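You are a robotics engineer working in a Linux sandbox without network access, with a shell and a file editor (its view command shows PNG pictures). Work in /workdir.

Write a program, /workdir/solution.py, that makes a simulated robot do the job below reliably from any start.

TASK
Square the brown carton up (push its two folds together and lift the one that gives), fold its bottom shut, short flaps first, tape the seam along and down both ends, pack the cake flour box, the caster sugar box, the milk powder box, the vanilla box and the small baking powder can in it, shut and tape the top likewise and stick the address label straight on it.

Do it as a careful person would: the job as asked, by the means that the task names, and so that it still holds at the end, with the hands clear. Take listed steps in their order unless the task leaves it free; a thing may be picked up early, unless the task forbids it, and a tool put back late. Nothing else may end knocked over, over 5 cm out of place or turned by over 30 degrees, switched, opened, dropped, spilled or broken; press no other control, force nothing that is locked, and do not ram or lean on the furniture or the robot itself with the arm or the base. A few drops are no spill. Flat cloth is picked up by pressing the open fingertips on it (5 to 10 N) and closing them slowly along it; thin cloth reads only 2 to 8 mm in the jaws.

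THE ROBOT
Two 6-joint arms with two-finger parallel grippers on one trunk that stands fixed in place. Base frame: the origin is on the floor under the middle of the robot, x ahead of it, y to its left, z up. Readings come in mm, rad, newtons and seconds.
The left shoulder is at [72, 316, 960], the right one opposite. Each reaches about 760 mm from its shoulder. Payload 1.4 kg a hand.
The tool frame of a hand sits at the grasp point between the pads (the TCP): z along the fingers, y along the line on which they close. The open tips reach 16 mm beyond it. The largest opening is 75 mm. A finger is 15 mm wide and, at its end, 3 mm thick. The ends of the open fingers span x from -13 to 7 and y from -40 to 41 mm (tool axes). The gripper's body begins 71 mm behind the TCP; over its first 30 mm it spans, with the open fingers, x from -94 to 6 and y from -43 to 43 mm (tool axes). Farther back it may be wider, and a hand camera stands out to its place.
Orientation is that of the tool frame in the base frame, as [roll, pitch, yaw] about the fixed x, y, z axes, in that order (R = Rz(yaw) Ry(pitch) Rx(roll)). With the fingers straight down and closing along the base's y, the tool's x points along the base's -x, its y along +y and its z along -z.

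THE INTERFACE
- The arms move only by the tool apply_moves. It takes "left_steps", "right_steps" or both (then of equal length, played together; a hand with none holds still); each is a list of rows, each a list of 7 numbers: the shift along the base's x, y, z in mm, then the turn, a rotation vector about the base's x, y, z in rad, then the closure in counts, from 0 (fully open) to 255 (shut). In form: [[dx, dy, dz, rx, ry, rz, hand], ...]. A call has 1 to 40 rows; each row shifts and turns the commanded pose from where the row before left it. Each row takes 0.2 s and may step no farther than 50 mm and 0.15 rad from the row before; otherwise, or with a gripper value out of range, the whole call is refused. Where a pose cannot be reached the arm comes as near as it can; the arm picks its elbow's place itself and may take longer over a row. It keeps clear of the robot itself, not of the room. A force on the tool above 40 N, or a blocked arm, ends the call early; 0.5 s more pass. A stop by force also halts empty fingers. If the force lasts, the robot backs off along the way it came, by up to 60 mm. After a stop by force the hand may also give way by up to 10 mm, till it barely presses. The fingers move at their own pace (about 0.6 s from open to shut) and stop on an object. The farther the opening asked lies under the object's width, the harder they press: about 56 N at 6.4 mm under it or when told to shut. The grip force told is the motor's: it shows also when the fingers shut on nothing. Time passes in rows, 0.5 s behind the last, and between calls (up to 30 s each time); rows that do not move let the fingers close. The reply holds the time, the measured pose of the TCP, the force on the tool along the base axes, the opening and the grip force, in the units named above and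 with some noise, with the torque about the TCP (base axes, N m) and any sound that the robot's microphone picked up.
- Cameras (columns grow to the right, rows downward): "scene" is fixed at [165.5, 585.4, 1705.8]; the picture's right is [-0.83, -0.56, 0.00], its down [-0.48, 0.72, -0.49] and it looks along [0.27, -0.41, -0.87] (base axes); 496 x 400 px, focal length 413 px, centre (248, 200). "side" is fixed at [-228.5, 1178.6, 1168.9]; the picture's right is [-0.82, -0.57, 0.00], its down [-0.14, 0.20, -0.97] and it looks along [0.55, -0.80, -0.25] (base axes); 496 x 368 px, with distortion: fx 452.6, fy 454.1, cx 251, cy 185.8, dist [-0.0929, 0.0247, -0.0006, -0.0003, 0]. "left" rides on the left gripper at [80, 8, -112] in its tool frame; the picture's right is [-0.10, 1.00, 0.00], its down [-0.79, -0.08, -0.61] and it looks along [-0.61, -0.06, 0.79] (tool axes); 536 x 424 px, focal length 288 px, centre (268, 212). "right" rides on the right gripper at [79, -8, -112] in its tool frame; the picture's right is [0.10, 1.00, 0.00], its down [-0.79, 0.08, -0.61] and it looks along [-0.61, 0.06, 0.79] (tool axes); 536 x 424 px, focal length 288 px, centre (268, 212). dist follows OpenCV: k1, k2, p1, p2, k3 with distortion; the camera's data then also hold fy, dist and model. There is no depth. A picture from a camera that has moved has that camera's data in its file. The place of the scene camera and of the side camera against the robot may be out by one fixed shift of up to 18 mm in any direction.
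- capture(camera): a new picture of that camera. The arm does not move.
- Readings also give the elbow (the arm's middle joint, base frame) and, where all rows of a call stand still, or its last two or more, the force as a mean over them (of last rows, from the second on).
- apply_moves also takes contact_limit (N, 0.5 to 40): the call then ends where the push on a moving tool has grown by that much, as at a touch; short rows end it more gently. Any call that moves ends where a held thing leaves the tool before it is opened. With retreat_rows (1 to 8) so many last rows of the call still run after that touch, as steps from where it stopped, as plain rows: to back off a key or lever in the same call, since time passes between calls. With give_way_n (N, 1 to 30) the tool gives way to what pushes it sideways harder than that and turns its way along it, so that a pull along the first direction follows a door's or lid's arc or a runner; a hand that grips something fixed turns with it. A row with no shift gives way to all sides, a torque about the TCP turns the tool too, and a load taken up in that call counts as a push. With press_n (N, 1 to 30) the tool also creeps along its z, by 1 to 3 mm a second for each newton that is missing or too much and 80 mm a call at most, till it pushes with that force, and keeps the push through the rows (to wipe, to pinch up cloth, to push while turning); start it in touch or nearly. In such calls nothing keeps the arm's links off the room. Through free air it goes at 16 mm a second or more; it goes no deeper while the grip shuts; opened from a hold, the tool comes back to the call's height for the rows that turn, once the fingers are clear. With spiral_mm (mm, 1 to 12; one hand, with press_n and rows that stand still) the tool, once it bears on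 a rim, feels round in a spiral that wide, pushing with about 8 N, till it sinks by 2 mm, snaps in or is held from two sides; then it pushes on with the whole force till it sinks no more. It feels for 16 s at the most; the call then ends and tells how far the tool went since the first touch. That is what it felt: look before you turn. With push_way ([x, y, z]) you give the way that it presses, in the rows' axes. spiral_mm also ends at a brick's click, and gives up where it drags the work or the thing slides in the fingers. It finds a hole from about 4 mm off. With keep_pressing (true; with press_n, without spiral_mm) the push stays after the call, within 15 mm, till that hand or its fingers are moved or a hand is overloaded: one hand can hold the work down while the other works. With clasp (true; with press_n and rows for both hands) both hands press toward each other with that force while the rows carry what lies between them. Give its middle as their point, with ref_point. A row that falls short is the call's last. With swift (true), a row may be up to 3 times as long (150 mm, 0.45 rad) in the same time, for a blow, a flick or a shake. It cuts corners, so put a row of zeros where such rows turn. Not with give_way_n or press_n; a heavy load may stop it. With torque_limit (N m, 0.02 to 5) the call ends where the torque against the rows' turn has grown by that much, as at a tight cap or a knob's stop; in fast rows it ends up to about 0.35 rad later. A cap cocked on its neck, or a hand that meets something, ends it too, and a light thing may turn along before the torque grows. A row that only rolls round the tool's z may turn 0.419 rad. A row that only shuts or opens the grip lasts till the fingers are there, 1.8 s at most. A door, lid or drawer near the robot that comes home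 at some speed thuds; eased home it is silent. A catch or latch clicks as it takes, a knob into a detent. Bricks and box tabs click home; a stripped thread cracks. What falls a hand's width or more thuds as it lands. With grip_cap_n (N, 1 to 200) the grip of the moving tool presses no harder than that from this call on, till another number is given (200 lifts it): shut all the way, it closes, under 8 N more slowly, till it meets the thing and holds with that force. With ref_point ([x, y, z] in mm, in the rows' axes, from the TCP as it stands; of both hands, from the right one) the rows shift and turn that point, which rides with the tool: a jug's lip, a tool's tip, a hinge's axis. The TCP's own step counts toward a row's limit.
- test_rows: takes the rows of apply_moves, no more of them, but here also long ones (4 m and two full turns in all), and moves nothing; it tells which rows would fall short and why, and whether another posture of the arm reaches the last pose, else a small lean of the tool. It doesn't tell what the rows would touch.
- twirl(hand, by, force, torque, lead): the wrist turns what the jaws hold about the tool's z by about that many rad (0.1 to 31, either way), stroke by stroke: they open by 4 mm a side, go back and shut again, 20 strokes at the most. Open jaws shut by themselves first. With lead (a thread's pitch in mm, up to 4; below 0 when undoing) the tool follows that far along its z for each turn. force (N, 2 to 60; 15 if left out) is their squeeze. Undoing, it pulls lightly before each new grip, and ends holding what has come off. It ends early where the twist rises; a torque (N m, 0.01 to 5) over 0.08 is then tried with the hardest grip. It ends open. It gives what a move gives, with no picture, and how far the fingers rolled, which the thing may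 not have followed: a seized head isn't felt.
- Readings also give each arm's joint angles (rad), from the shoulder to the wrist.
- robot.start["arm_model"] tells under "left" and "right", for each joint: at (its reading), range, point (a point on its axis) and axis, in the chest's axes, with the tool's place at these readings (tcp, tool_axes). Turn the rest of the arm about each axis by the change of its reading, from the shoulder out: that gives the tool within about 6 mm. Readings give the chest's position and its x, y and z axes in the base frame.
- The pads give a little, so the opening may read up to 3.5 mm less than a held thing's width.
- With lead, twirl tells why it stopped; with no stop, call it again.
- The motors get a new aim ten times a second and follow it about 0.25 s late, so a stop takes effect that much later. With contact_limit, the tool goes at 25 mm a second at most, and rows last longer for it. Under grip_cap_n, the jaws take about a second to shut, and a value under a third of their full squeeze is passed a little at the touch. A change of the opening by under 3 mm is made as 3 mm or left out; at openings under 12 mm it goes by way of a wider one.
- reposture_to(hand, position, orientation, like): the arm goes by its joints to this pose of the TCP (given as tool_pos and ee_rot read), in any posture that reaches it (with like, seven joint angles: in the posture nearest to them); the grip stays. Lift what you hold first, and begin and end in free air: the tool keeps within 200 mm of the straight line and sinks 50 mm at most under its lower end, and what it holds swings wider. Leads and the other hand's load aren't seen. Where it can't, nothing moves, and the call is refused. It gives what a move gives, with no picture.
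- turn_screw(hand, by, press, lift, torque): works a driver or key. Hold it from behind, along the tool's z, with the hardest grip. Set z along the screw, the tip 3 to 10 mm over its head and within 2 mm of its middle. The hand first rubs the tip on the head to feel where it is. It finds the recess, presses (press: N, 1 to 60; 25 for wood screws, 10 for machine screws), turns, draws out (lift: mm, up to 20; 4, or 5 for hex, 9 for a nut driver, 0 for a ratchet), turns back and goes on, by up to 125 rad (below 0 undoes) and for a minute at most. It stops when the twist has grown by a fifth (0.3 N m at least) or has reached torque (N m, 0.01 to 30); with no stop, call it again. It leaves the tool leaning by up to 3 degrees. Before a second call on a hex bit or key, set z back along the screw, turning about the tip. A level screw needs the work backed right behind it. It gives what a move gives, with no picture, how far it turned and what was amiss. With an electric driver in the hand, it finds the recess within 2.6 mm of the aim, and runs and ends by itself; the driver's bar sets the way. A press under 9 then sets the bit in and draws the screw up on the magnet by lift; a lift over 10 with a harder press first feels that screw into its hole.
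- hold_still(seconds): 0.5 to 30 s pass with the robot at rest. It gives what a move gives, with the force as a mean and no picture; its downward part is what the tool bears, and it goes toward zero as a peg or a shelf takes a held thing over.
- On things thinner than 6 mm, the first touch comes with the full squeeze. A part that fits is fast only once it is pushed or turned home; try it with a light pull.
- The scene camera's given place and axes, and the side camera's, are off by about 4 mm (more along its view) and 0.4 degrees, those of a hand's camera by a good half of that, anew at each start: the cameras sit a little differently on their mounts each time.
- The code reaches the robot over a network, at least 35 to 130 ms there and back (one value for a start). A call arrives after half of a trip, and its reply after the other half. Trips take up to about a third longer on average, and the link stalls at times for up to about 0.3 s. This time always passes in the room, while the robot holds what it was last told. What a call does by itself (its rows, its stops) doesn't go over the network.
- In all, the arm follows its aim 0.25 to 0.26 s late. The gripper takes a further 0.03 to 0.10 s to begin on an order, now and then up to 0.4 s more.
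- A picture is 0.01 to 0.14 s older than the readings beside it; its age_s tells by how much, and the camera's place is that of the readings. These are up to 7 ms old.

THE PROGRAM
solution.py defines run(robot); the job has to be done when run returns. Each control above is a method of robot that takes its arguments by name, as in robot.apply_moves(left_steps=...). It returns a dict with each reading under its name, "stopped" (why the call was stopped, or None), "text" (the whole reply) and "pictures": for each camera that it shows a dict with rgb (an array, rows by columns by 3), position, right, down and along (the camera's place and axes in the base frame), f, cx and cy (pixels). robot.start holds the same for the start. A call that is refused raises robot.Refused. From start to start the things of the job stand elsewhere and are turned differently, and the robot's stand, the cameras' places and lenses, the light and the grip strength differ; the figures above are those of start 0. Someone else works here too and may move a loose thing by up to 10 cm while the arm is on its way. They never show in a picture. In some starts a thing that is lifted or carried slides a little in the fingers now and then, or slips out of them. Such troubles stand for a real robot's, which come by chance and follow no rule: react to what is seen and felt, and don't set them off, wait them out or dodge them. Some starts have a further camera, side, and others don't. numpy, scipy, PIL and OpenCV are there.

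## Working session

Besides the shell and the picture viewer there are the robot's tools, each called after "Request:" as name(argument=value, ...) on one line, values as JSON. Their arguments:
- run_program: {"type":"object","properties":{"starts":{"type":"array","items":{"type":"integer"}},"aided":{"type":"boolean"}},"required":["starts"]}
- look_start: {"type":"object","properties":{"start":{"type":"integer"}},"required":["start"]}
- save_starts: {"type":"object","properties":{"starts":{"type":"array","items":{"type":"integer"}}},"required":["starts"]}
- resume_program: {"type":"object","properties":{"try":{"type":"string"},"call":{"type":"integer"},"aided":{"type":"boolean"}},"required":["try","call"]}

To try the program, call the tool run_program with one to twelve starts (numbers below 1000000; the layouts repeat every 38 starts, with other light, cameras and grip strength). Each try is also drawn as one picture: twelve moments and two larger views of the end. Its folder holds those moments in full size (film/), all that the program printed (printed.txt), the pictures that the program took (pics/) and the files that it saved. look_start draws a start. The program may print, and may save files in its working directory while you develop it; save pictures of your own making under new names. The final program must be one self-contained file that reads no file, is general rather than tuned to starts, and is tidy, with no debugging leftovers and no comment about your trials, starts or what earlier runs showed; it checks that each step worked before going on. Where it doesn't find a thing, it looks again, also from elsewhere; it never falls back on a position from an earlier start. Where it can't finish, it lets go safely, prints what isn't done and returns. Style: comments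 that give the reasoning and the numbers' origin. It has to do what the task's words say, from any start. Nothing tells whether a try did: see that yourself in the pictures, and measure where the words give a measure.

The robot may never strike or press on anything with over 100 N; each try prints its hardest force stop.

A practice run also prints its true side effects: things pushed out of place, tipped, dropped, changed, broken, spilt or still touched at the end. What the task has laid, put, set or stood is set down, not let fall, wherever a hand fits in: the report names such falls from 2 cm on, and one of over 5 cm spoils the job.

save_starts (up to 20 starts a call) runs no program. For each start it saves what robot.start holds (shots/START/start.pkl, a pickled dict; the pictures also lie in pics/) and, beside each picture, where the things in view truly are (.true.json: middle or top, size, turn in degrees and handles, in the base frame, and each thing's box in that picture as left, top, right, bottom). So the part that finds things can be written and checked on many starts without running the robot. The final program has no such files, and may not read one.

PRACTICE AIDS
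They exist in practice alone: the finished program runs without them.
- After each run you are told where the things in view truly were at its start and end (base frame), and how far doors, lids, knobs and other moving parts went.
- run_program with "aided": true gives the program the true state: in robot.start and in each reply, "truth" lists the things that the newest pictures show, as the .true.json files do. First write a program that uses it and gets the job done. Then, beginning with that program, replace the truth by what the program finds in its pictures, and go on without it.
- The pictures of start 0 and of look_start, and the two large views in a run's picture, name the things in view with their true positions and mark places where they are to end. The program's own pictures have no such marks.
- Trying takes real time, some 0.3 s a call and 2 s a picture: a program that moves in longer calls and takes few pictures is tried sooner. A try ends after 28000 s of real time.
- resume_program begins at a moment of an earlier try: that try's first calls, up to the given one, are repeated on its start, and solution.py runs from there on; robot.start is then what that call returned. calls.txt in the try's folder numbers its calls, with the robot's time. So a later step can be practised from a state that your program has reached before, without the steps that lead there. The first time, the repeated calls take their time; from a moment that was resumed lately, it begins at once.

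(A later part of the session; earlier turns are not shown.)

Request:
run_program(starts=[262,264,265,266,267,268,270,271,273,275])

```text
start 262: the program ran to its end; ended at 1681 s after 823 calls; force stops 0; side effects: none; picture: runs/097_start262/film.png
truly, at the start (base frame, mm): brown carton middle [547.0, 174.0, 742.0], turned -101.0 degrees; cake flour box middle [485.0, 607.0, 764.0], turned -9.0 degrees; brown carton inside top [503.0, 183.0, 818.0], turned -101.0 degrees; caster sugar box middle [472.0, 523.0, 761.0], turned -9.0 degrees; milk powder box middle [416.0, 454.0, 759.0], turned -9.0 degrees; vanilla box middle [410.0, 386.0, 758.0], turned -9.0 degrees; small baking powder can middle [512.0, 406.0, 764.0], turned -9.0 degrees; address label middle [442.0, -359.0, 823.0], turned -88.0 degrees; brown carton back bottom flap middle [430.0, 44.0, 751.0], turned to 0.0 degrees (shut 90.0, open 0.0); brown carton back wall middle [518.0, 27.0, 751.0], turned to 178.0 degrees (shut 90.0, open 0.0); brown carton front bottom flap middle [460.0, 191.0, 742.0], turned to 0.0 degrees (shut 90.0, open 0.0); brown carton left bottom flap middle [470.0, 225.0, 748.0], turned to 0.0 degrees (shut 90.0, open 0.0); white goods tray middle [468.0, 499.0, 746.0], turned -9.0 degrees; red tape gun middle [526.0, -209.0, 777.0], turned 2.0 degrees; brown carton back top flap middle [605.0, 10.0, 751.0], turned to 0.0 degrees (shut 90.0, open 0.0); brown carton left wall middle [554.0, 208.0, 748.0], turned to 2.0 degrees (shut 90.0, open 0.0)
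truly, at the end (base frame, mm): brown carton middle [537.0, 108.0, 792.0], turned -97.0 degrees; cake flour box middle [423.0, 76.0, 768.0], turned 85.0 degrees; brown carton inside top [461.0, 117.0, 748.0], turned -97.0 degrees; caster sugar box middle [492.0, 63.0, 765.0], turned 85.0 degrees; milk powder box middle [506.0, 155.0, 762.0], turned 84.0 degrees; vanilla box middle [433.0, 177.0, 761.0], turned 83.0 degrees; small baking powder can middle [425.0, 107.0, 805.0], turned 154.0 degrees; address label middle [497.0, 111.0, 845.0], turned -7.0 degrees; label feeder middle [468.0, -358.0, 785.0], turned -88.0 degrees; white goods tray middle [468.0, 499.0, 746.0], turned -9.0 degrees; brown carton left wall middle [473.0, 227.0, 792.0], turned to 89.6 degrees (shut 90.0, open 0.0); brown carton left top flap middle [469.0, 190.0, 839.0], turned to 90.0 degrees (shut 90.0, open 0.0); tape board middle [525.0, -284.0, 744.0], turned -88.0 degrees; brown carton back top flap middle [422.0, 121.0, 843.0], turned to 90.2 degrees (shut 90.0, open 0.0); brown carton left bottom flap middle [469.0, 190.0, 745.0], turned to 89.7 degrees (shut 90.0, open 0.0); red tape gun middle [525.0, -211.0, 777.0], turned 1.0 degrees
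truly, parts that move: brown carton back bottom flap turns from 90 (shut) to 0 (open) degrees: 0 at the start, -1.9 to 90.3 on the way, 90 at the end; brown carton back wall turns from 90 (shut) to 0 (open) degrees: 178 at the start, 45 to 178 on the way, 90.4 at the end; brown carton front bottom flap turns from 90 (shut) to 0 (open) degrees: 0 at the start, 0 to 90.3 on the way, 90 at the end; brown carton left bottom flap turns from 90 (shut) to 0 (open) degrees: 0 at the start, 0 to 145.6 on the way, 89.7 at the end; brown carton back top flap turns from 90 (shut) to 0 (open) degrees: 0 at the start, -18.1 to 90.3 on the way, 90.2 at the end; brown carton left wall turns from 90 (shut) to 0 (open) degrees: 2 at the start, 2 to 135 on the way, 89.6 at the end; brown carton left top flap turns from 90 (shut) to 0 (open) degrees: 0 at the start, -63.9 to 125.2 on the way, 90 at the end; brown carton right bottom flap turns from 90 (shut) to 0 (open) degrees: -0 at the start, -0 to 137.5 on the way, 89.9 at the end
While trying to square the carton up: the fold did not give.

start 264: the program ran to its end; ended at 1646 s after 791 calls; force stops 0; side effects: none; picture: runs/097_start264/film.png
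truly, at the start (base frame, mm): brown carton middle [423.0, 95.0, 742.0], turned -88.0 degrees; cake flour box middle [457.0, 333.0, 764.0], turned -170.0 degrees; brown carton inside top [379.0, 94.0, 818.0], turned -88.0 degrees; caster sugar box middle [442.0, 417.0, 761.0], turned -170.0 degrees; milk powder box middle [472.0, 500.0, 759.0], turned -170.0 degrees; vanilla box middle [455.0, 566.0, 758.0], turned -170.0 degrees; small baking powder can middle [365.0, 514.0, 764.0], turned -170.0 degrees; address label middle [393.0, -417.0, 823.0], turned -88.0 degrees; brown carton back bottom flap middle [338.0, -57.0, 751.0], turned to 0.0 degrees (shut 90.0, open 0.0); brown carton front bottom flap middle [334.0, 92.0, 742.0], turned to 0.0 degrees (shut 90.0, open 0.0); brown carton left bottom flap middle [337.0, 128.0, 748.0], turned to 0.0 degrees (shut 90.0, open 0.0); brown carton back wall middle [427.0, -55.0, 751.0], turned to 178.0 degrees (shut 90.0, open 0.0); brown carton left wall middle [422.0, 130.0, 748.0], turned to 2.0 degrees (shut 90.0, open 0.0); brown carton back top flap middle [516.0, -53.0, 751.0], turned to 0.0 degrees (shut 90.0, open 0.0); brown carton front top flap middle [512.0, 97.0, 742.0], turned to 0.0 degrees (shut 90.0, open 0.0); brown carton left top flap middle [507.0, 132.0, 748.0], turned to 0.0 degrees (shut 90.0, open 0.0)
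truly, at the end (base frame, mm): brown carton middle [502.0, -9.0, 792.0], turned -96.0 degrees; cake flour box middle [385.0, -43.0, 767.0], turned -97.0 degrees; brown carton inside top [425.0, -1.0, 748.0], turned -96.0 degrees; caster sugar box middle [454.0, -55.0, 765.0], turned -98.0 degrees; milk powder box middle [461.0, 36.0, 762.0], turned -98.0 degrees; vanilla box middle [392.0, 62.0, 761.0], turned -98.0 degrees; small baking powder can middle [390.0, -18.0, 807.0], turned -31.0 degrees; address label middle [461.0, -5.0, 845.0], turned -6.0 degrees; label feeder middle [419.0, -417.0, 785.0], turned -88.0 degrees; white goods tray middle [437.0, 441.0, 746.0], turned -170.0 degrees; tape board middle [476.0, -343.0, 744.0], turned -88.0 degrees; red tape gun middle [478.0, -265.0, 777.0], turned 1.0 degrees; brown carton right wall middle [414.0, -112.0, 792.0], turned to 89.6 degrees (shut 90.0, open 0.0); brown carton right top flap middle [418.0, -74.0, 839.0], turned to 89.9 degrees (shut 90.0, open 0.0); brown carton left wall middle [437.0, 110.0, 792.0], turned to 89.6 degrees (shut 90.0, open 0.0); brown carton left top flap middle [433.0, 72.0, 839.0], turned to 89.9 degrees (shut 90.0, open 0.0)
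truly, parts that move: brown carton back bottom flap turns from 90 (shut) to 0 (open) degrees: 0 at the start, -12.1 to 90.3 on the way, 90 at the end; brown carton front bottom flap turns from 90 (shut) to 0 (open) degrees: 0 at the start, 0 to 90.3 on the way, 90 at the end; brown carton left bottom flap turns from 90 (shut) to 0 (open) degrees: 0 at the start, 0 to 142.6 on the way, 89.7 at the end; brown carton back wall turns from 90 (shut) to 0 (open) degrees: 178 at the start, 45 to 178 on the way, 90.4 at the end; brown carton left wall turns from 90 (shut) to 0 (open) degrees: 2 at the start, 2 to 135 on the way, 89.6 at the end; brown carton back top flap turns from 90 (shut) to 0 (open) degrees: 0 at the start, -17.7 to 90.3 on the way, 90.2 at the end; brown carton front top flap turns from 90 (shut) to 0 (open) degrees: 0 at the start, -22 to 90.3 on the way, 90.2 at the end; brown carton left top flap turns from 90 (shut) to 0 (open) degrees: 0 at the start, -58.6 to 128.9 on the way, 89.9 at the end

start 265: the program ran to its end; ended at 2074 s after 1003 calls; force stops 0; side effects: none; picture: runs/097_start265/film.png
truly, at the start (base frame, mm): brown carton middle [530.0, 136.0, 742.0], turned -87.0 degrees; cake flour box middle [492.0, 353.0, 764.0], turned -174.0 degrees; brown carton inside top [485.0, 133.0, 818.0], turned -87.0 degrees; caster sugar box middle [484.0, 438.0, 761.0], turned -174.0 degrees; milk powder box middle [521.0, 519.0, 759.0], turned -174.0 degrees; vanilla box middle [510.0, 586.0, 758.0], turned -174.0 degrees; small baking powder can middle [415.0, 542.0, 764.0], turned -174.0 degrees; address label middle [470.0, -385.0, 823.0], turned -86.0 degrees; brown carton back bottom flap middle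 [449.0, -19.0, 751.0], turned to 0.0 degrees (shut 90.0, open 0.0); brown carton right bottom flap middle [455.0, -54.0, 744.0], turned to -0.0 degrees (shut 90.0, open 0.0); brown carton front bottom flap middle [441.0, 131.0, 742.0], turned to 0.0 degrees (shut 90.0, open 0.0); brown carton left bottom flap middle [443.0, 166.0, 748.0], turned to 0.0 degrees (shut 90.0, open 0.0); brown carton back wall middle [538.0, -14.0, 751.0], turned to 178.0 degrees (shut 90.0, open 0.0); brown carton right wall middle [540.0, -49.0, 744.0], turned to 2.0 degrees (shut 90.0, open 0.0); white goods tray middle [482.0, 463.0, 746.0], turned -174.0 degrees; brown carton left wall middle [528.0, 171.0, 748.0], turned to 2.0 degrees (shut 90.0, open 0.0)
truly, at the end (base frame, mm): brown carton middle [561.0, 27.0, 792.0], turned -101.0 degrees; cake flour box middle [443.0, 5.0, 768.0], turned -100.0 degrees; brown carton inside top [486.0, 42.0, 748.0], turned -101.0 degrees; caster sugar box middle [511.0, -11.0, 765.0], turned -102.0 degrees; milk powder box middle [529.0, 73.0, 762.0], turned -100.0 degrees; vanilla box middle [461.0, 100.0, 761.0], turned -101.0 degrees; small baking powder can middle [450.0, 35.0, 805.0], turned -68.0 degrees; address label middle [524.0, 33.0, 845.0], turned -12.0 degrees; label feeder middle [496.0, -383.0, 785.0], turned -86.0 degrees; white goods tray middle [482.0, 463.0, 746.0], turned -174.0 degrees; tape board middle [549.0, -307.0, 744.0], turned -86.0 degrees; red tape gun middle [545.0, -232.0, 777.0], turned 4.0 degrees; brown carton left wall middle [508.0, 151.0, 792.0], turned to 89.2 degrees (shut 90.0, open 0.0); brown carton left top flap middle [501.0, 113.0, 839.0], turned to 89.9 degrees (shut 90.0, open 0.0)
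truly, parts that move: brown carton back bottom flap turns from 90 (shut) to 0 (open) degrees: 0 at the start, -4.2 to 90.3 on the way, 90 at the end; brown carton right bottom flap turns from 90 (shut) to 0 (open) degrees: -0 at the start, -0 to 148.2 on the way, 89.7 at the end; brown carton front bottom flap turns from 90 (shut) to 0 (open) degrees: 0 at the start, -2.1 to 90.4 on the way, 90 at the end; brown carton left bottom flap turns from 90 (shut) to 0 (open) degrees: 0 at the start, 0 to 142.5 on the way, 89.7 at the end; brown carton back wall turns from 90 (shut) to 0 (open) degrees: 178 at the start, 45 to 178 on the way, 90.8 at the end; brown carton right wall turns from 90 (shut) to 0 (open) degrees: 2 at the start, 2 to 135 on the way, 89.2 at the end; brown carton left wall turns from 90 (shut) to 0 (open) degrees: 2 at the start, 2 to 135 on the way, 89.2 at the end; brown carton left top flap turns from 90 (shut) to 0 (open) degrees: 0 at the start, -58.5 to 126.5 on the way, 89.9 at the end
While trying to fold a long flap: the carton is not where it was.
While trying to turn the carton round: the carton is not where it was.
While trying to tape the seam's other half: stopped in row 8 (right hand): the held thing left the tool; the commanded pose is now the measured one.
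While trying to pack the baking powder can: stopped in row 5 (left hand): the held thing left the tool; the commanded pose is now the measured one.
While trying to tape the seam: stopped in row 9 (right hand): the held thing left the tool; the commanded pose is now the measured one.
While trying to turn the carton round: the carton is not where it was.
While trying to press the label down: the carton is not where it was.

start 266: the program ran to its end; ended at 1186 s after 563 calls; force stops 0; side effects: none; picture: runs/097_start266/film.png
truly, at the start (base frame, mm): brown carton middle [504.0, 95.0, 742.0], turned -100.0 degrees; cake flour box middle [462.0, 544.0, 764.0], turned 18.0 degrees; brown carton inside top [460.0, 103.0, 818.0], turned -100.0 degrees; caster sugar box middle [489.0, 463.0, 761.0], turned 18.0 degrees; milk powder box middle [470.0, 376.0, 759.0], turned 18.0 degrees; vanilla box middle [496.0, 313.0, 758.0], turned 18.0 degrees; small baking powder can middle [579.0, 377.0, 764.0], turned 18.0 degrees; address label middle [480.0, -429.0, 823.0], turned -81.0 degrees; brown carton back bottom flap middle [390.0, -37.0, 751.0], turned to 0.0 degrees (shut 90.0, open 0.0); brown carton right bottom flap middle [388.0, -72.0, 744.0], turned to -0.0 degrees (shut 90.0, open 0.0); brown carton front bottom flap middle [417.0, 111.0, 742.0], turned to 0.0 degrees (shut 90.0, open 0.0); brown carton back wall middle [478.0, -52.0, 751.0], turned to 178.0 degrees (shut 90.0, open 0.0); brown carton right wall middle [471.0, -87.0, 744.0], turned to 2.0 degrees (shut 90.0, open 0.0); brown carton left bottom flap middle [427.0, 145.0, 748.0], turned to 0.0 degrees (shut 90.0, open 0.0); brown carton left wall middle [510.0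, 130.0, 748.0], turned to 2.0 degrees (shut 90.0, open 0.0); brown carton back top flap middle [565.0, -68.0, 751.0], turned to 0.0 degrees (shut 90.0, open 0.0)
truly, at the end (base frame, mm): brown carton middle [397.0, 34.0, 792.0], turned 123.0 degrees; cake flour box middle [465.0, 136.0, 767.0], turned -56.0 degrees; brown carton inside top [462.0, 75.0, 748.0], turned 123.0 degrees; caster sugar box middle [408.0, 92.0, 765.0], turned -56.0 degrees; milk powder box middle [453.0, 21.0, 762.0], turned -56.0 degrees; vanilla box middle [521.0, 50.0, 761.0], turned -57.0 degrees; small baking powder can middle [579.0, 377.0, 764.0], turned 18.0 degrees; address label middle [480.0, -429.0, 823.0], turned -81.0 degrees; label feeder middle [506.0, -425.0, 785.0], turned -81.0 degrees; white goods tray middle [497.0, 439.0, 746.0], turned 18.0 degrees; brown carton right top flap middle [387.0, 189.0, 871.0], turned to -33.8 degrees (shut 90.0, open 0.0); tape board middle [553.0, -344.0, 744.0], turned -81.0 degrees; brown carton right wall middle [400.0, 172.0, 792.0], turned to 87.5 degrees (shut 90.0, open 0.0); red tape gun middle [589.0, -306.0, 777.0], turned -62.0 degrees; brown carton back top flap middle [526.0, 124.0, 881.0], turned to -5.2 degrees (shut 90.0, open 0.0); brown carton right bottom flap middle [421.0, 141.0, 746.0], turned to 89.9 degrees (shut 90.0, open 0.0)
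truly, parts that move: brown carton back bottom flap turns from 90 (shut) to 0 (open) degrees: 0 at the start, -8.8 to 90.3 on the way, 90.2 at the end; brown carton right bottom flap turns from 90 (shut) to 0 (open) degrees: -0 at the start, -0 to 146.5 on the way, 89.9 at the end; brown carton front bottom flap turns from 90 (shut) to 0 (open) degrees: 0 at the start, -0.2 to 90.3 on the way, 90.2 at the end; brown carton back wall turns from 90 (shut) to 0 (open) degrees: 178 at the start, 45 to 178 on the way, 92.5 at the end; brown carton right wall turns from 90 (shut) to 0 (open) degrees: 2 at the start, 2 to 135 on the way, 87.5 at the end; brown carton left bottom flap turns from 90 (shut) to 0 (open) degrees: 0 at the start, 0 to 146.2 on the way, 89.9 at the end; brown carton left wall turns from 90 (shut) to 0 (open) degrees: 2 at the start, 2 to 135 on the way, 87.5 at the end; brown carton back top flap turns from 90 (shut) to 0 (open) degrees: 0 at the start, -16.4 to 1.5 on the way, -5.2 at the end
While trying to pack the cake flour box: the cake flour box is not where it was.
While trying to pack the caster sugar box: the caster sugar box is not where it was.
While trying to pack the baking powder can: the baking powder can is not where it was.
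While trying to pack the baking powder can: the baking powder can is not where it was.
While trying to pack the baking powder can: the baking powder can is not where it was.
While trying to pack the baking powder can: the baking powder can is not where it was.
While trying to pack the baking powder can: the baking powder can is not where it was.
While trying to pack the baking powder can: the baking powder can is not where it was.
Stopped: could not pack the baking powder can. Not done: packing, folding the top shut, taping the top, sticking the label on, putting the tape gun back.

start 267: the program ran to its end; ended at 1817 s after 870 calls; force stops 0; side effects: none; picture: runs/097_start267/film.png
truly, at the start (base frame, mm): brown carton middle [369.0, 136.0, 742.0], turned -78.0 degrees; cake flour box middle [316.0, 605.0, 764.0], turned 9.0 degrees; brown carton inside top [326.0, 127.0, 818.0], turned -78.0 degrees; caster sugar box middle [329.0, 521.0, 761.0], turned 9.0 degrees; milk powder box middle [296.0, 438.0, 759.0], turned 9.0 degrees; vanilla box middle [312.0, 371.0, 758.0], turned 9.0 degrees; small baking powder can middle [403.0, 421.0, 764.0], turned 9.0 degrees; address label middle [306.0, -392.0, 823.0], turned -92.0 degrees; brown carton back bottom flap middle [314.0, -29.0, 751.0], turned to 0.0 degrees (shut 90.0, open 0.0); brown carton right bottom flap middle [325.0, -63.0, 744.0], turned to -0.0 degrees (shut 90.0, open 0.0); brown carton front bottom flap middle [282.0, 117.0, 742.0], turned to 0.0 degrees (shut 90.0, open 0.0); brown carton back wall middle [401.0, -10.0, 751.0], turned to 178.0 degrees (shut 90.0, open 0.0); brown carton left bottom flap middle [279.0, 152.0, 748.0], turned to 0.0 degrees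 (shut 90.0, open 0.0); brown carton right wall middle [408.0, -45.0, 744.0], turned to 2.0 degrees (shut 90.0, open 0.0); brown carton left wall middle [362.0, 170.0, 748.0], turned to 2.0 degrees (shut 90.0, open 0.0); brown carton back top flap middle [488.0, 8.0, 751.0], turned to -0.0 degrees (shut 90.0, open 0.0)
truly, at the end (base frame, mm): brown carton middle [447.0, 136.0, 792.0], turned -94.0 degrees; cake flour box middle [333.0, 101.0, 767.0], turned 85.0 degrees; brown carton inside top [370.0, 141.0, 748.0], turned -94.0 degrees; caster sugar box middle [402.0, 89.0, 765.0], turned 84.0 degrees; milk powder box middle [405.0, 193.0, 762.0], turned 88.0 degrees; vanilla box middle [340.0, 213.0, 761.0], turned 80.0 degrees; small baking powder can middle [338.0, 129.0, 806.0], turned -179.0 degrees; address label middle [410.0, 139.0, 845.0], turned -5.0 degrees; label feeder middle [332.0, -393.0, 785.0], turned -92.0 degrees; white goods tray middle [333.0, 496.0, 746.0], turned 9.0 degrees; tape board middle [393.0, -322.0, 744.0], turned -92.0 degrees; brown carton left wall middle [378.0, 252.0, 792.0], turned to 89.5 degrees (shut 90.0, open 0.0); brown carton left top flap middle [376.0, 214.0, 839.0], turned to 89.9 degrees (shut 90.0, open 0.0); red tape gun middle [398.0, -249.0, 777.0], turned -2.0 degrees; brown carton left bottom flap middle [376.0, 214.0, 745.0], turned to 89.7 degrees (shut 90.0, open 0.0); brown carton back top flap middle [331.0, 143.0, 843.0], turned to 90.2 degrees (shut 90.0, open 0.0)
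truly, parts that move: brown carton back bottom flap turns from 90 (shut) to 0 (open) degrees: 0 at the start, -18.4 to 90.4 on the way, 90 at the end; brown carton right bottom flap turns from 90 (shut) to 0 (open) degrees: -0 at the start, -0 to 151.2 on the way, 89.7 at the end; brown carton front bottom flap turns from 90 (shut) to 0 (open) degrees: 0 at the start, -0.3 to 90.4 on the way, 90 at the end; brown carton back wall turns from 90 (shut) to 0 (open) degrees: 178 at the start, 45 to 178 on the way, 90.5 at the end; brown carton left bottom flap turns from 90 (shut) to 0 (open) degrees: 0 at the start, 0 to 144.8 on the way, 89.7 at the end; brown carton right wall turns from 90 (shut) to 0 (open) degrees: 2 at the start, 2 to 135 on the way, 89.5 at the end; brown carton left wall turns from 90 (shut) to 0 (open) degrees: 2 at the start, 2 to 135 on the way, 89.5 at the end; brown carton back top flap turns from 90 (shut) to 0 (open) degrees: -0 at the start, -17.7 to 90.3 on the way, 90.2 at the end
While trying to pack the vanilla box: the fingers missed it.
While trying to turn the carton round: the carton is not where it was.

start 268: the program ran to its end; ended at 1793 s after 862 calls; force stops 0; side effects: none; picture: runs/097_start268/film.png
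truly, at the start (base frame, mm): brown carton middle [401.0, -24.0, 742.0], turned -81.0 degrees; cake flour box middle [505.0, 275.0, 764.0], turned -90.0 degrees; brown carton inside top [357.0, -31.0, 818.0], turned -81.0 degrees; caster sugar box middle [420.0, 275.0, 761.0], turned -90.0 degrees; milk powder box middle [343.0, 320.0, 759.0], turned -90.0 degrees; vanilla box middle [275.0, 315.0, 758.0], turned -90.0 degrees; small baking powder can middle [310.0, 217.0, 764.0], turned -90.0 degrees; address label middle [343.0, -560.0, 823.0], turned -80.0 degrees; brown carton front bottom flap middle [313.0, -38.0, 742.0], turned to 0.0 degrees (shut 90.0, open 0.0); brown carton left bottom flap middle [311.0, -3.0, 748.0], turned to 0.0 degrees (shut 90.0, open 0.0); brown carton back bottom flap middle [336.0, -186.0, 751.0], turned to 0.0 degrees (shut 90.0, open 0.0); brown carton left wall middle [395.0, 10.0, 748.0], turned to 2.0 degrees (shut 90.0, open 0.0); brown carton back wall middle [423.0, -172.0, 751.0], turned to 178.0 degrees (shut 90.0, open 0.0); brown carton right bottom flap middle [345.0, -220.0, 744.0], turned to -0.0 degrees (shut 90.0, open 0.0); white goods tray middle [395.0, 275.0, 746.0], turned -90.0 degrees; brown carton right wall middle [429.0, -207.0, 744.0], turned to 2.0 degrees (shut 90.0, open 0.0)
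truly, at the end (base frame, mm): brown carton middle [480.0, -86.0, 792.0], turned -98.0 degrees; cake flour box middle [365.0, -112.0, 767.0], turned 82.0 degrees; brown carton inside top [404.0, -75.0, 748.0], turned -98.0 degrees; caster sugar box middle [432.0, -125.0, 765.0], turned 80.0 degrees; milk powder box middle [443.0, -36.0, 762.0], turned 82.0 degrees; vanilla box middle [374.0, -11.0, 761.0], turned 82.0 degrees; small baking powder can middle [367.0, -82.0, 805.0], turned 112.0 degrees; address label middle [439.0, -82.0, 845.0], turned -8.0 degrees; label feeder middle [369.0, -555.0, 785.0], turned -80.0 degrees; red tape gun middle [400.0, -402.0, 777.0], turned 9.0 degrees; tape board middle [415.0, -474.0, 744.0], turned -80.0 degrees; white goods tray middle [395.0, 275.0, 746.0], turned -90.0 degrees; brown carton right wall middle [388.0, -187.0, 792.0], turned to 89.4 degrees (shut 90.0, open 0.0); checked tea towel middle [607.0, 474.0, 762.0], its own corners [[524.0, 546.0, 745.0], [524.0, 413.0, 745.0], [680.0, 406.0, 780.0], [650.0, 546.0, 746.0]], 21% lying open; brown carton right top flap middle [393.0, -149.0, 839.0], turned to 89.9 degrees (shut 90.0, open 0.0); small blue tray middle [605.0, 475.0, 760.0], turned -90.0 degrees
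truly, parts that move: brown carton front bottom flap turns from 90 (shut) to 0 (open) degrees: 0 at the start, -1.1 to 90.3 on the way, 90 at the end; brown carton left bottom flap turns from 90 (shut) to 0 (open) degrees: 0 at the start, 0 to 140.8 on the way, 89.7 at the end; brown carton back bottom flap turns from 90 (shut) to 0 (open) degrees: 0 at the start, -11.3 to 90.3 on the way, 90 at the end; brown carton left wall turns from 90 (shut) to 0 (open) degrees: 2 at the start, 2 to 135 on the way, 89.4 at the end; brown carton back wall turns from 90 (shut) to 0 (open) degrees: 178 at the start, 45 to 178 on the way, 90.6 at the end; brown carton right bottom flap turns from 90 (shut) to 0 (open) degrees: -0 at the start, -0 to 149.6 on the way, 89.7 at the end; brown carton right wall turns from 90 (shut) to 0 (open) degrees: 2 at the start, 2 to 135 on the way, 89.4 at the end; brown carton right top flap turns from 90 (shut) to 0 (open) degrees: -0 at the start, -69.2 to 121 on the way, 89.9 at the end
While trying to fold a long flap: the carton is not where it was.
While trying to turn the carton round: the carton is not where it was.
While trying to press the label down: the carton is not where it was.

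start 270: the program ran to its end; ended at 875 s after 188 calls; force stops 0; side effects: none; picture: runs/097_start270/film.png
truly, at the start (base frame, mm): brown carton middle [515.0, 36.0, 742.0], turned -120.0 degrees; cake flour box middle [607.0, 319.0, 764.0], turned -90.0 degrees; brown carton inside top [477.0, 58.0, 818.0], turned -120.0 degrees; caster sugar box middle [522.0, 318.0, 761.0], turned -90.0 degrees; milk powder box middle [444.0, 363.0, 759.0], turned -90.0 degrees; vanilla box middle [376.0, 357.0, 758.0], turned -90.0 degrees; small baking powder can middle [412.0, 259.0, 764.0], turned -90.0 degrees; address label middle [410.0, -506.0, 823.0], turned -90.0 degrees; label feeder middle [436.0, -506.0, 785.0], turned -90.0 degrees; red tape gun middle [499.0, -359.0, 777.0], turned 0.0 degrees; tape board middle [495.0, -435.0, 744.0], turned -90.0 degrees; brown carton right wall middle [422.0, -124.0, 744.0], turned to 2.0 degrees (shut 90.0, open 0.0); brown carton right top flap middle [496.0, -167.0, 744.0], turned to -0.0 degrees (shut 90.0, open 0.0); white goods tray middle [497.0, 318.0, 746.0], turned -90.0 degrees; brown carton right bottom flap middle [349.0, -82.0, 744.0], turned to -0.0 degrees (shut 90.0, open 0.0); brown carton back wall middle [440.0, -94.0, 751.0], turned to 178.0 degrees (shut 90.0, open 0.0)
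truly, at the end (base frame, mm): brown carton middle [325.0, 34.0, 829.0], turned -71.0 degrees; cake flour box middle [607.0, 319.0, 764.0], turned -90.0 degrees; brown carton inside top [303.0, -37.0, 876.0], turned -71.0 degrees; caster sugar box middle [522.0, 318.0, 761.0], turned -90.0 degrees; milk powder box middle [444.0, 363.0, 759.0], turned -90.0 degrees; vanilla box middle [376.0, 357.0, 758.0], turned -90.0 degrees; small baking powder can middle [412.0, 259.0, 764.0], turned -90.0 degrees; address label middle [410.0, -506.0, 823.0], turned -90.0 degrees; label feeder middle [436.0, -506.0, 785.0], turned -90.0 degrees; tape board middle [495.0, -435.0, 744.0], turned -90.0 degrees; white goods tray middle [497.0, 318.0, 746.0], turned -90.0 degrees; red tape gun middle [589.0, -400.0, 777.0], turned -75.0 degrees; brown carton back bottom flap middle [292.0, -140.0, 831.0], turned to 0.0 degrees (shut 90.0, open 0.0); brown carton back wall middle [376.0, -110.0, 831.0], turned to 128.5 degrees (shut 90.0, open 0.0); brown carton left top flap middle [408.0, 55.0, 918.0], turned to 0.0 degrees (shut 90.0, open 0.0); brown carton front top flap middle [409.0, 64.0, 829.0], turned to 0.0 degrees (shut 90.0, open 0.0)
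truly, parts that move: brown carton right wall turns from 90 (shut) to 0 (open) degrees: 2 at the start, 2 to 41.3 on the way, 38.9 at the end; brown carton right top flap turns from 90 (shut) to 0 (open) degrees: -0 at the start, -0 to -0 on the way, -0 at the end; brown carton right bottom flap turns from 90 (shut) to 0 (open) degrees: -0 at the start, -0 to -0 on the way, -0 at the end; brown carton back wall turns from 90 (shut) to 0 (open) degrees: 178 at the start, 103 to 178 on the way, 128.5 at the end; brown carton back top flap turns from 90 (shut) to 0 (open) degrees: 0 at the start, 0 to 0 on the way, 0 at the end; brown carton left bottom flap turns from 90 (shut) to 0 (open) degrees: 0 at the start, 0 to 0 on the way, 0 at the end; brown carton back bottom flap turns from 90 (shut) to 0 (open) degrees: 0 at the start, 0 to 0 on the way, 0 at the end; brown carton front bottom flap turns from 90 (shut) to 0 (open) degrees: 0 at the start, 0 to 0 on the way, 0 at the end
While trying to square the carton up: a finger slipped off its fold.
While trying to square the carton up: the carton is not to be seen.
While trying to square the carton up: the carton is not to be seen.
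While trying to square the carton up: the carton is not to be seen.
While trying to square the carton up: the carton is not to be seen.
While trying to square the carton up: the carton is not to be seen.
While trying to square the carton up: the carton is not to be seen.
While trying to square the carton up: the carton is not to be seen.
While trying to square the carton up: the carton is not to be seen.
While trying to square the carton up: the carton is not to be seen.
Stopped: could not square the carton up. Not done: squaring the carton up, standing it up, folding the bottom shut, taping the bottom, turning the carton over, packing, folding the top shut, taping the top, sticking the label on, putting the tape gun back.

start 271: the program ran to its end; ended at 1754 s after 844 calls; force stops 0; side effects: none; picture: runs/097_start271/film.png
truly, at the start (base frame, mm): brown carton middle [459.0, 129.0, 742.0], turned -97.0 degrees; cake flour box middle [605.0, 425.0, 764.0], turned -90.0 degrees; brown carton inside top [415.0, 135.0, 818.0], turned -97.0 degrees; caster sugar box middle [520.0, 425.0, 761.0], turned -90.0 degrees; milk powder box middle [443.0, 470.0, 759.0], turned -90.0 degrees; vanilla box middle [375.0, 465.0, 758.0], turned -90.0 degrees; small baking powder can middle [410.0, 367.0, 764.0], turned -90.0 degrees; address label middle [391.0, -378.0, 823.0], turned -90.0 degrees; brown carton back bottom flap middle [352.0, -8.0, 751.0], turned to 0.0 degrees (shut 90.0, open 0.0); brown carton right bottom flap middle [352.0, -44.0, 744.0], turned to -0.0 degrees (shut 90.0, open 0.0); brown carton back wall middle [440.0, -20.0, 751.0], turned to 178.0 degrees (shut 90.0, open 0.0); brown carton front bottom flap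 middle [371.0, 140.0, 742.0], turned to 0.0 degrees (shut 90.0, open 0.0); brown carton right wall middle [436.0, -55.0, 744.0], turned to 2.0 degrees (shut 90.0, open 0.0); brown carton left bottom flap middle [379.0, 175.0, 748.0], turned to 0.0 degrees (shut 90.0, open 0.0); brown carton left wall middle [464.0, 164.0, 748.0], turned to 2.0 degrees (shut 90.0, open 0.0); brown carton back top flap middle [528.0, -31.0, 751.0], turned to 0.0 degrees (shut 90.0, open 0.0)
truly, at the end (base frame, mm): brown carton middle [545.0, 36.0, 792.0], turned -101.0 degrees; cake flour box middle [428.0, 15.0, 767.0], turned 79.0 degrees; brown carton inside top [470.0, 51.0, 748.0], turned -101.0 degrees; caster sugar box middle [494.0, -3.0, 765.0], turned 79.0 degrees; milk powder box middle [513.0, 86.0, 762.0], turned -101.0 degrees; vanilla box middle [440.0, 115.0, 761.0], turned -101.0 degrees; small baking powder can middle [432.0, 45.0, 805.0], turned 77.0 degrees; address label middle [509.0, 43.0, 845.0], turned -11.0 degrees; label feeder middle [417.0, -378.0, 785.0], turned -90.0 degrees; white goods tray middle [495.0, 425.0, 746.0], turned -90.0 degrees; tape board middle [475.0, -305.0, 744.0], turned -90.0 degrees; red tape gun middle [475.0, -229.0, 777.0], turned 0.0 degrees; brown carton left wall middle [491.0, 160.0, 792.0], turned to 89.5 degrees (shut 90.0, open 0.0); brown carton left top flap middle [484.0, 122.0, 839.0], turned to 90.0 degrees (shut 90.0, open 0.0); brown carton back top flap middle [431.0, 57.0, 843.0], turned to 90.3 degrees (shut 90.0, open 0.0); brown carton left bottom flap middle [484.0, 122.0, 745.0], turned to 89.7 degrees (shut 90.0, open 0.0)
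truly, parts that move: brown carton back bottom flap turns from 90 (shut) to 0 (open) degrees: 0 at the start, -15.9 to 90.3 on the way, 90 at the end; brown carton right bottom flap turns from 90 (shut) to 0 (open) degrees: -0 at the start, -0 to 142.5 on the way, 89.7 at the end; brown carton back wall turns from 90 (shut) to 0 (open) degrees: 178 at the start, 45 to 178 on the way, 90.5 at the end; brown carton front bottom flap turns from 90 (shut) to 0 (open) degrees: 0 at the start, -2.1 to 90.3 on the way, 90 at the end; brown carton right wall turns from 90 (shut) to 0 (open) degrees: 2 at the start, 2 to 135 on the way, 89.5 at the end; brown carton left bottom flap turns from 90 (shut) to 0 (open) degrees: 0 at the start, 0 to 143.2 on the way, 89.7 at the end; brown carton left wall turns from 90 (shut) to 0 (open) degrees: 2 at the start, 2 to 135 on the way, 89.5 at the end; brown carton back top flap turns from 90 (shut) to 0 (open) degrees: 0 at the start, -19.2 to 90.3 on the way, 90.3 at the end
While trying to pack the milk powder box: the milk powder box is not where it was.
While trying to pack the vanilla box: the vanilla box is not where it was.

start 273: the program ran to its end; ended at 1901 s after 880 calls; force stops 0; side effects: none; picture: runs/097_start273/film.png
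truly, at the start (base frame, mm): brown carton middle [445.0, 136.0, 742.0], turned -93.0 degrees; cake flour box middle [555.0, 425.0, 764.0], turned -90.0 degrees; brown carton inside top [401.0, 139.0, 818.0], turned -93.0 degrees; caster sugar box middle [470.0, 425.0, 761.0], turned -90.0 degrees; milk powder box middle [393.0, 470.0, 759.0], turned -90.0 degrees; vanilla box middle [325.0, 465.0, 758.0], turned -90.0 degrees; small baking powder can middle [360.0, 367.0, 764.0], turned -90.0 degrees; address label middle [344.0, -357.0, 823.0], turned -91.0 degrees; label feeder middle [370.0, -358.0, 785.0], turned -91.0 degrees; tape board middle [431.0, -287.0, 744.0], turned -91.0 degrees; red tape gun middle [436.0, -212.0, 777.0], turned -1.0 degrees; white goods tray middle [445.0, 425.0, 746.0], turned -90.0 degrees; brown carton left bottom flap middle [362.0, 176.0, 748.0], turned to 0.0 degrees (shut 90.0, open 0.0); brown carton front bottom flap middle [357.0, 141.0, 742.0], turned to 0.0 degrees (shut 90.0, open 0.0); brown carton left wall middle [447.0, 171.0, 748.0], turned to 2.0 degrees (shut 90.0, open 0.0); brown carton right bottom flap middle [351.0, -44.0, 744.0], turned to -0.0 degrees (shut 90.0, open 0.0)
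truly, at the end (base frame, mm): brown carton middle [524.0, 48.0, 792.0], turned -102.0 degrees; cake flour box middle [405.0, 25.0, 767.0], turned 78.0 degrees; brown carton inside top [449.0, 64.0, 748.0], turned -102.0 degrees; caster sugar box middle [472.0, 5.0, 765.0], turned 75.0 degrees; milk powder box middle [492.0, 99.0, 762.0], turned -104.0 degrees; vanilla box middle [420.0, 129.0, 761.0], turned -103.0 degrees; small baking powder can middle [411.0, 49.0, 807.0], turned 85.0 degrees; address label middle [486.0, 56.0, 845.0], turned -11.0 degrees; label feeder middle [370.0, -358.0, 785.0], turned -91.0 degrees; white goods tray middle [445.0, 425.0, 746.0], turned -90.0 degrees; tape board middle [431.0, -287.0, 744.0], turned -91.0 degrees; red tape gun middle [435.0, -215.0, 777.0], turned -2.0 degrees; brown carton left wall middle [471.0, 173.0, 792.0], turned to 89.4 degrees (shut 90.0, open 0.0); brown carton left top flap middle [464.0, 135.0, 839.0], turned to 89.9 degrees (shut 90.0, open 0.0); checked tea towel middle [657.0, 624.0, 762.0], its own corners [[574.0, 696.0, 745.0], [574.0, 563.0, 745.0], [730.0, 556.0, 780.0], [700.0, 696.0, 746.0]], 21% lying open; small blue tray middle [655.0, 625.0, 760.0], turned -90.0 degrees
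truly, parts that move: brown carton left bottom flap turns from 90 (shut) to 0 (open) degrees: 0 at the start, 0 to 146 on the way, 89.7 at the end; brown carton front bottom flap turns from 90 (shut) to 0 (open) degrees: 0 at the start, -2.2 to 90.3 on the way, 90 at the end; brown carton left wall turns from 90 (shut) to 0 (open) degrees: 2 at the start, 2 to 135 on the way, 89.4 at the end; brown carton right bottom flap turns from 90 (shut) to 0 (open) degrees: -0 at the start, -0 to 145.9 on the way, 89.7 at the end; brown carton left top flap turns from 90 (shut) to 0 (open) degrees: 0 at the start, -59 to 127.7 on the way, 89.9 at the end; brown carton right wall turns from 90 (shut) to 0 (open) degrees: 2 at the start, 2 to 135 on the way, 89.4 at the end; brown carton back bottom flap turns from 90 (shut) to 0 (open) degrees: 0 at the start, -16 to 90.3 on the way, 90 at the end; brown carton front top flap turns from 90 (shut) to 0 (open) degrees: 0 at the start, -24.3 to 90.3 on the way, 90.3 at the end
While trying to pack the cake flour box: the cake flour box is not where it was.

start 275: the program ran to its end; ended at 1735 s after 811 calls; force stops 0; side effects: none; picture: runs/097_start275/film.png
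truly, at the start (base frame, mm): cake flour box middle [444.0, 370.0, 764.0], turned 179.0 degrees; brown carton inside top [451.0, 145.0, 818.0], turned -115.0 degrees; caster sugar box middle [445.0, 455.0, 761.0], turned 179.0 degrees; milk powder box middle [491.0, 531.0, 759.0], turned 179.0 degrees; vanilla box middle [487.0, 599.0, 758.0], turned 179.0 degrees; small baking powder can middle [389.0, 566.0, 764.0], turned 179.0 degrees; address label middle [453.0, -401.0, 823.0], turned -79.0 degrees; label feeder middle [478.0, -396.0, 785.0], turned -79.0 degrees; tape board middle [522.0, -314.0, 744.0], turned -79.0 degrees; red tape gun middle [512.0, -239.0, 777.0], turned 11.0 degrees; white goods tray middle [446.0, 480.0, 746.0], turned 179.0 degrees; brown carton right top flap middle [489.0, -78.0, 744.0], turned to -0.0 degrees (shut 90.0, open 0.0); brown carton right wall middle [412.0, -42.0, 744.0], turned to 2.0 degrees (shut 90.0, open 0.0); brown carton right bottom flap middle [336.0, -5.0, 744.0], turned to -0.0 degrees (shut 90.0, open 0.0); brown carton back wall middle [427.0, -10.0, 751.0], turned to 178.0 degrees (shut 90.0, open 0.0); brown carton back top flap middle [508.0, -48.0, 751.0], turned to 0.0 degrees (shut 90.0, open 0.0)
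truly, at the end (base frame, mm): brown carton middle [512.0, 23.0, 792.0], turned -100.0 degrees; cake flour box middle [392.0, 2.0, 767.0], turned -99.0 degrees; brown carton inside top [437.0, 37.0, 748.0], turned -100.0 degrees; caster sugar box middle [459.0, -12.0, 765.0], turned -101.0 degrees; milk powder box middle [477.0, 69.0, 762.0], turned -100.0 degrees; vanilla box middle [408.0, 105.0, 761.0], turned -100.0 degrees; small baking powder can middle [396.0, 27.0, 806.0], turned -42.0 degrees; address label middle [477.0, 29.0, 845.0], turned -10.0 degrees; label feeder middle [478.0, -396.0, 785.0], turned -79.0 degrees; white goods tray middle [446.0, 480.0, 746.0], turned 179.0 degrees; tape board middle [522.0, -314.0, 744.0], turned -79.0 degrees; red tape gun middle [511.0, -237.0, 777.0], turned 11.0 degrees; brown carton left wall middle [456.0, 146.0, 792.0], turned to 89.2 degrees (shut 90.0, open 0.0); brown carton left top flap middle [450.0, 109.0, 839.0], turned to 90.0 degrees (shut 90.0, open 0.0)
truly, parts that move: brown carton right top flap turns from 90 (shut) to 0 (open) degrees: -0 at the start, -65.8 to 98.5 on the way, 89.9 at the end; brown carton right wall turns from 90 (shut) to 0 (open) degrees: 2 at the start, 2 to 135 on the way, 89.2 at the end; brown carton right bottom flap turns from 90 (shut) to 0 (open) degrees: -0 at the start, -0 to 144.6 on the way, 89.7 at the end; brown carton back wall turns from 90 (shut) to 0 (open) degrees: 178 at the start, 45 to 178 on the way, 90.8 at the end; brown carton back top flap turns from 90 (shut) to 0 (open) degrees: 0 at the start, -18.9 to 90.3 on the way, 90.2 at the end; brown carton left bottom flap turns from 90 (shut) to 0 (open) degrees: 0 at the start, 0 to 143.7 on the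 way, 89.7 at the end; brown carton front bottom flap turns from 90 (shut) to 0 (open) degrees: 0 at the start, -0.3 to 90.3 on the way, 90 at the end; brown carton left wall turns from 90 (shut) to 0 (open) degrees: 2 at the start, 2 to 135 on the way, 89.2 at the end
While trying to fold a long flap: the carton is not where it was.
```

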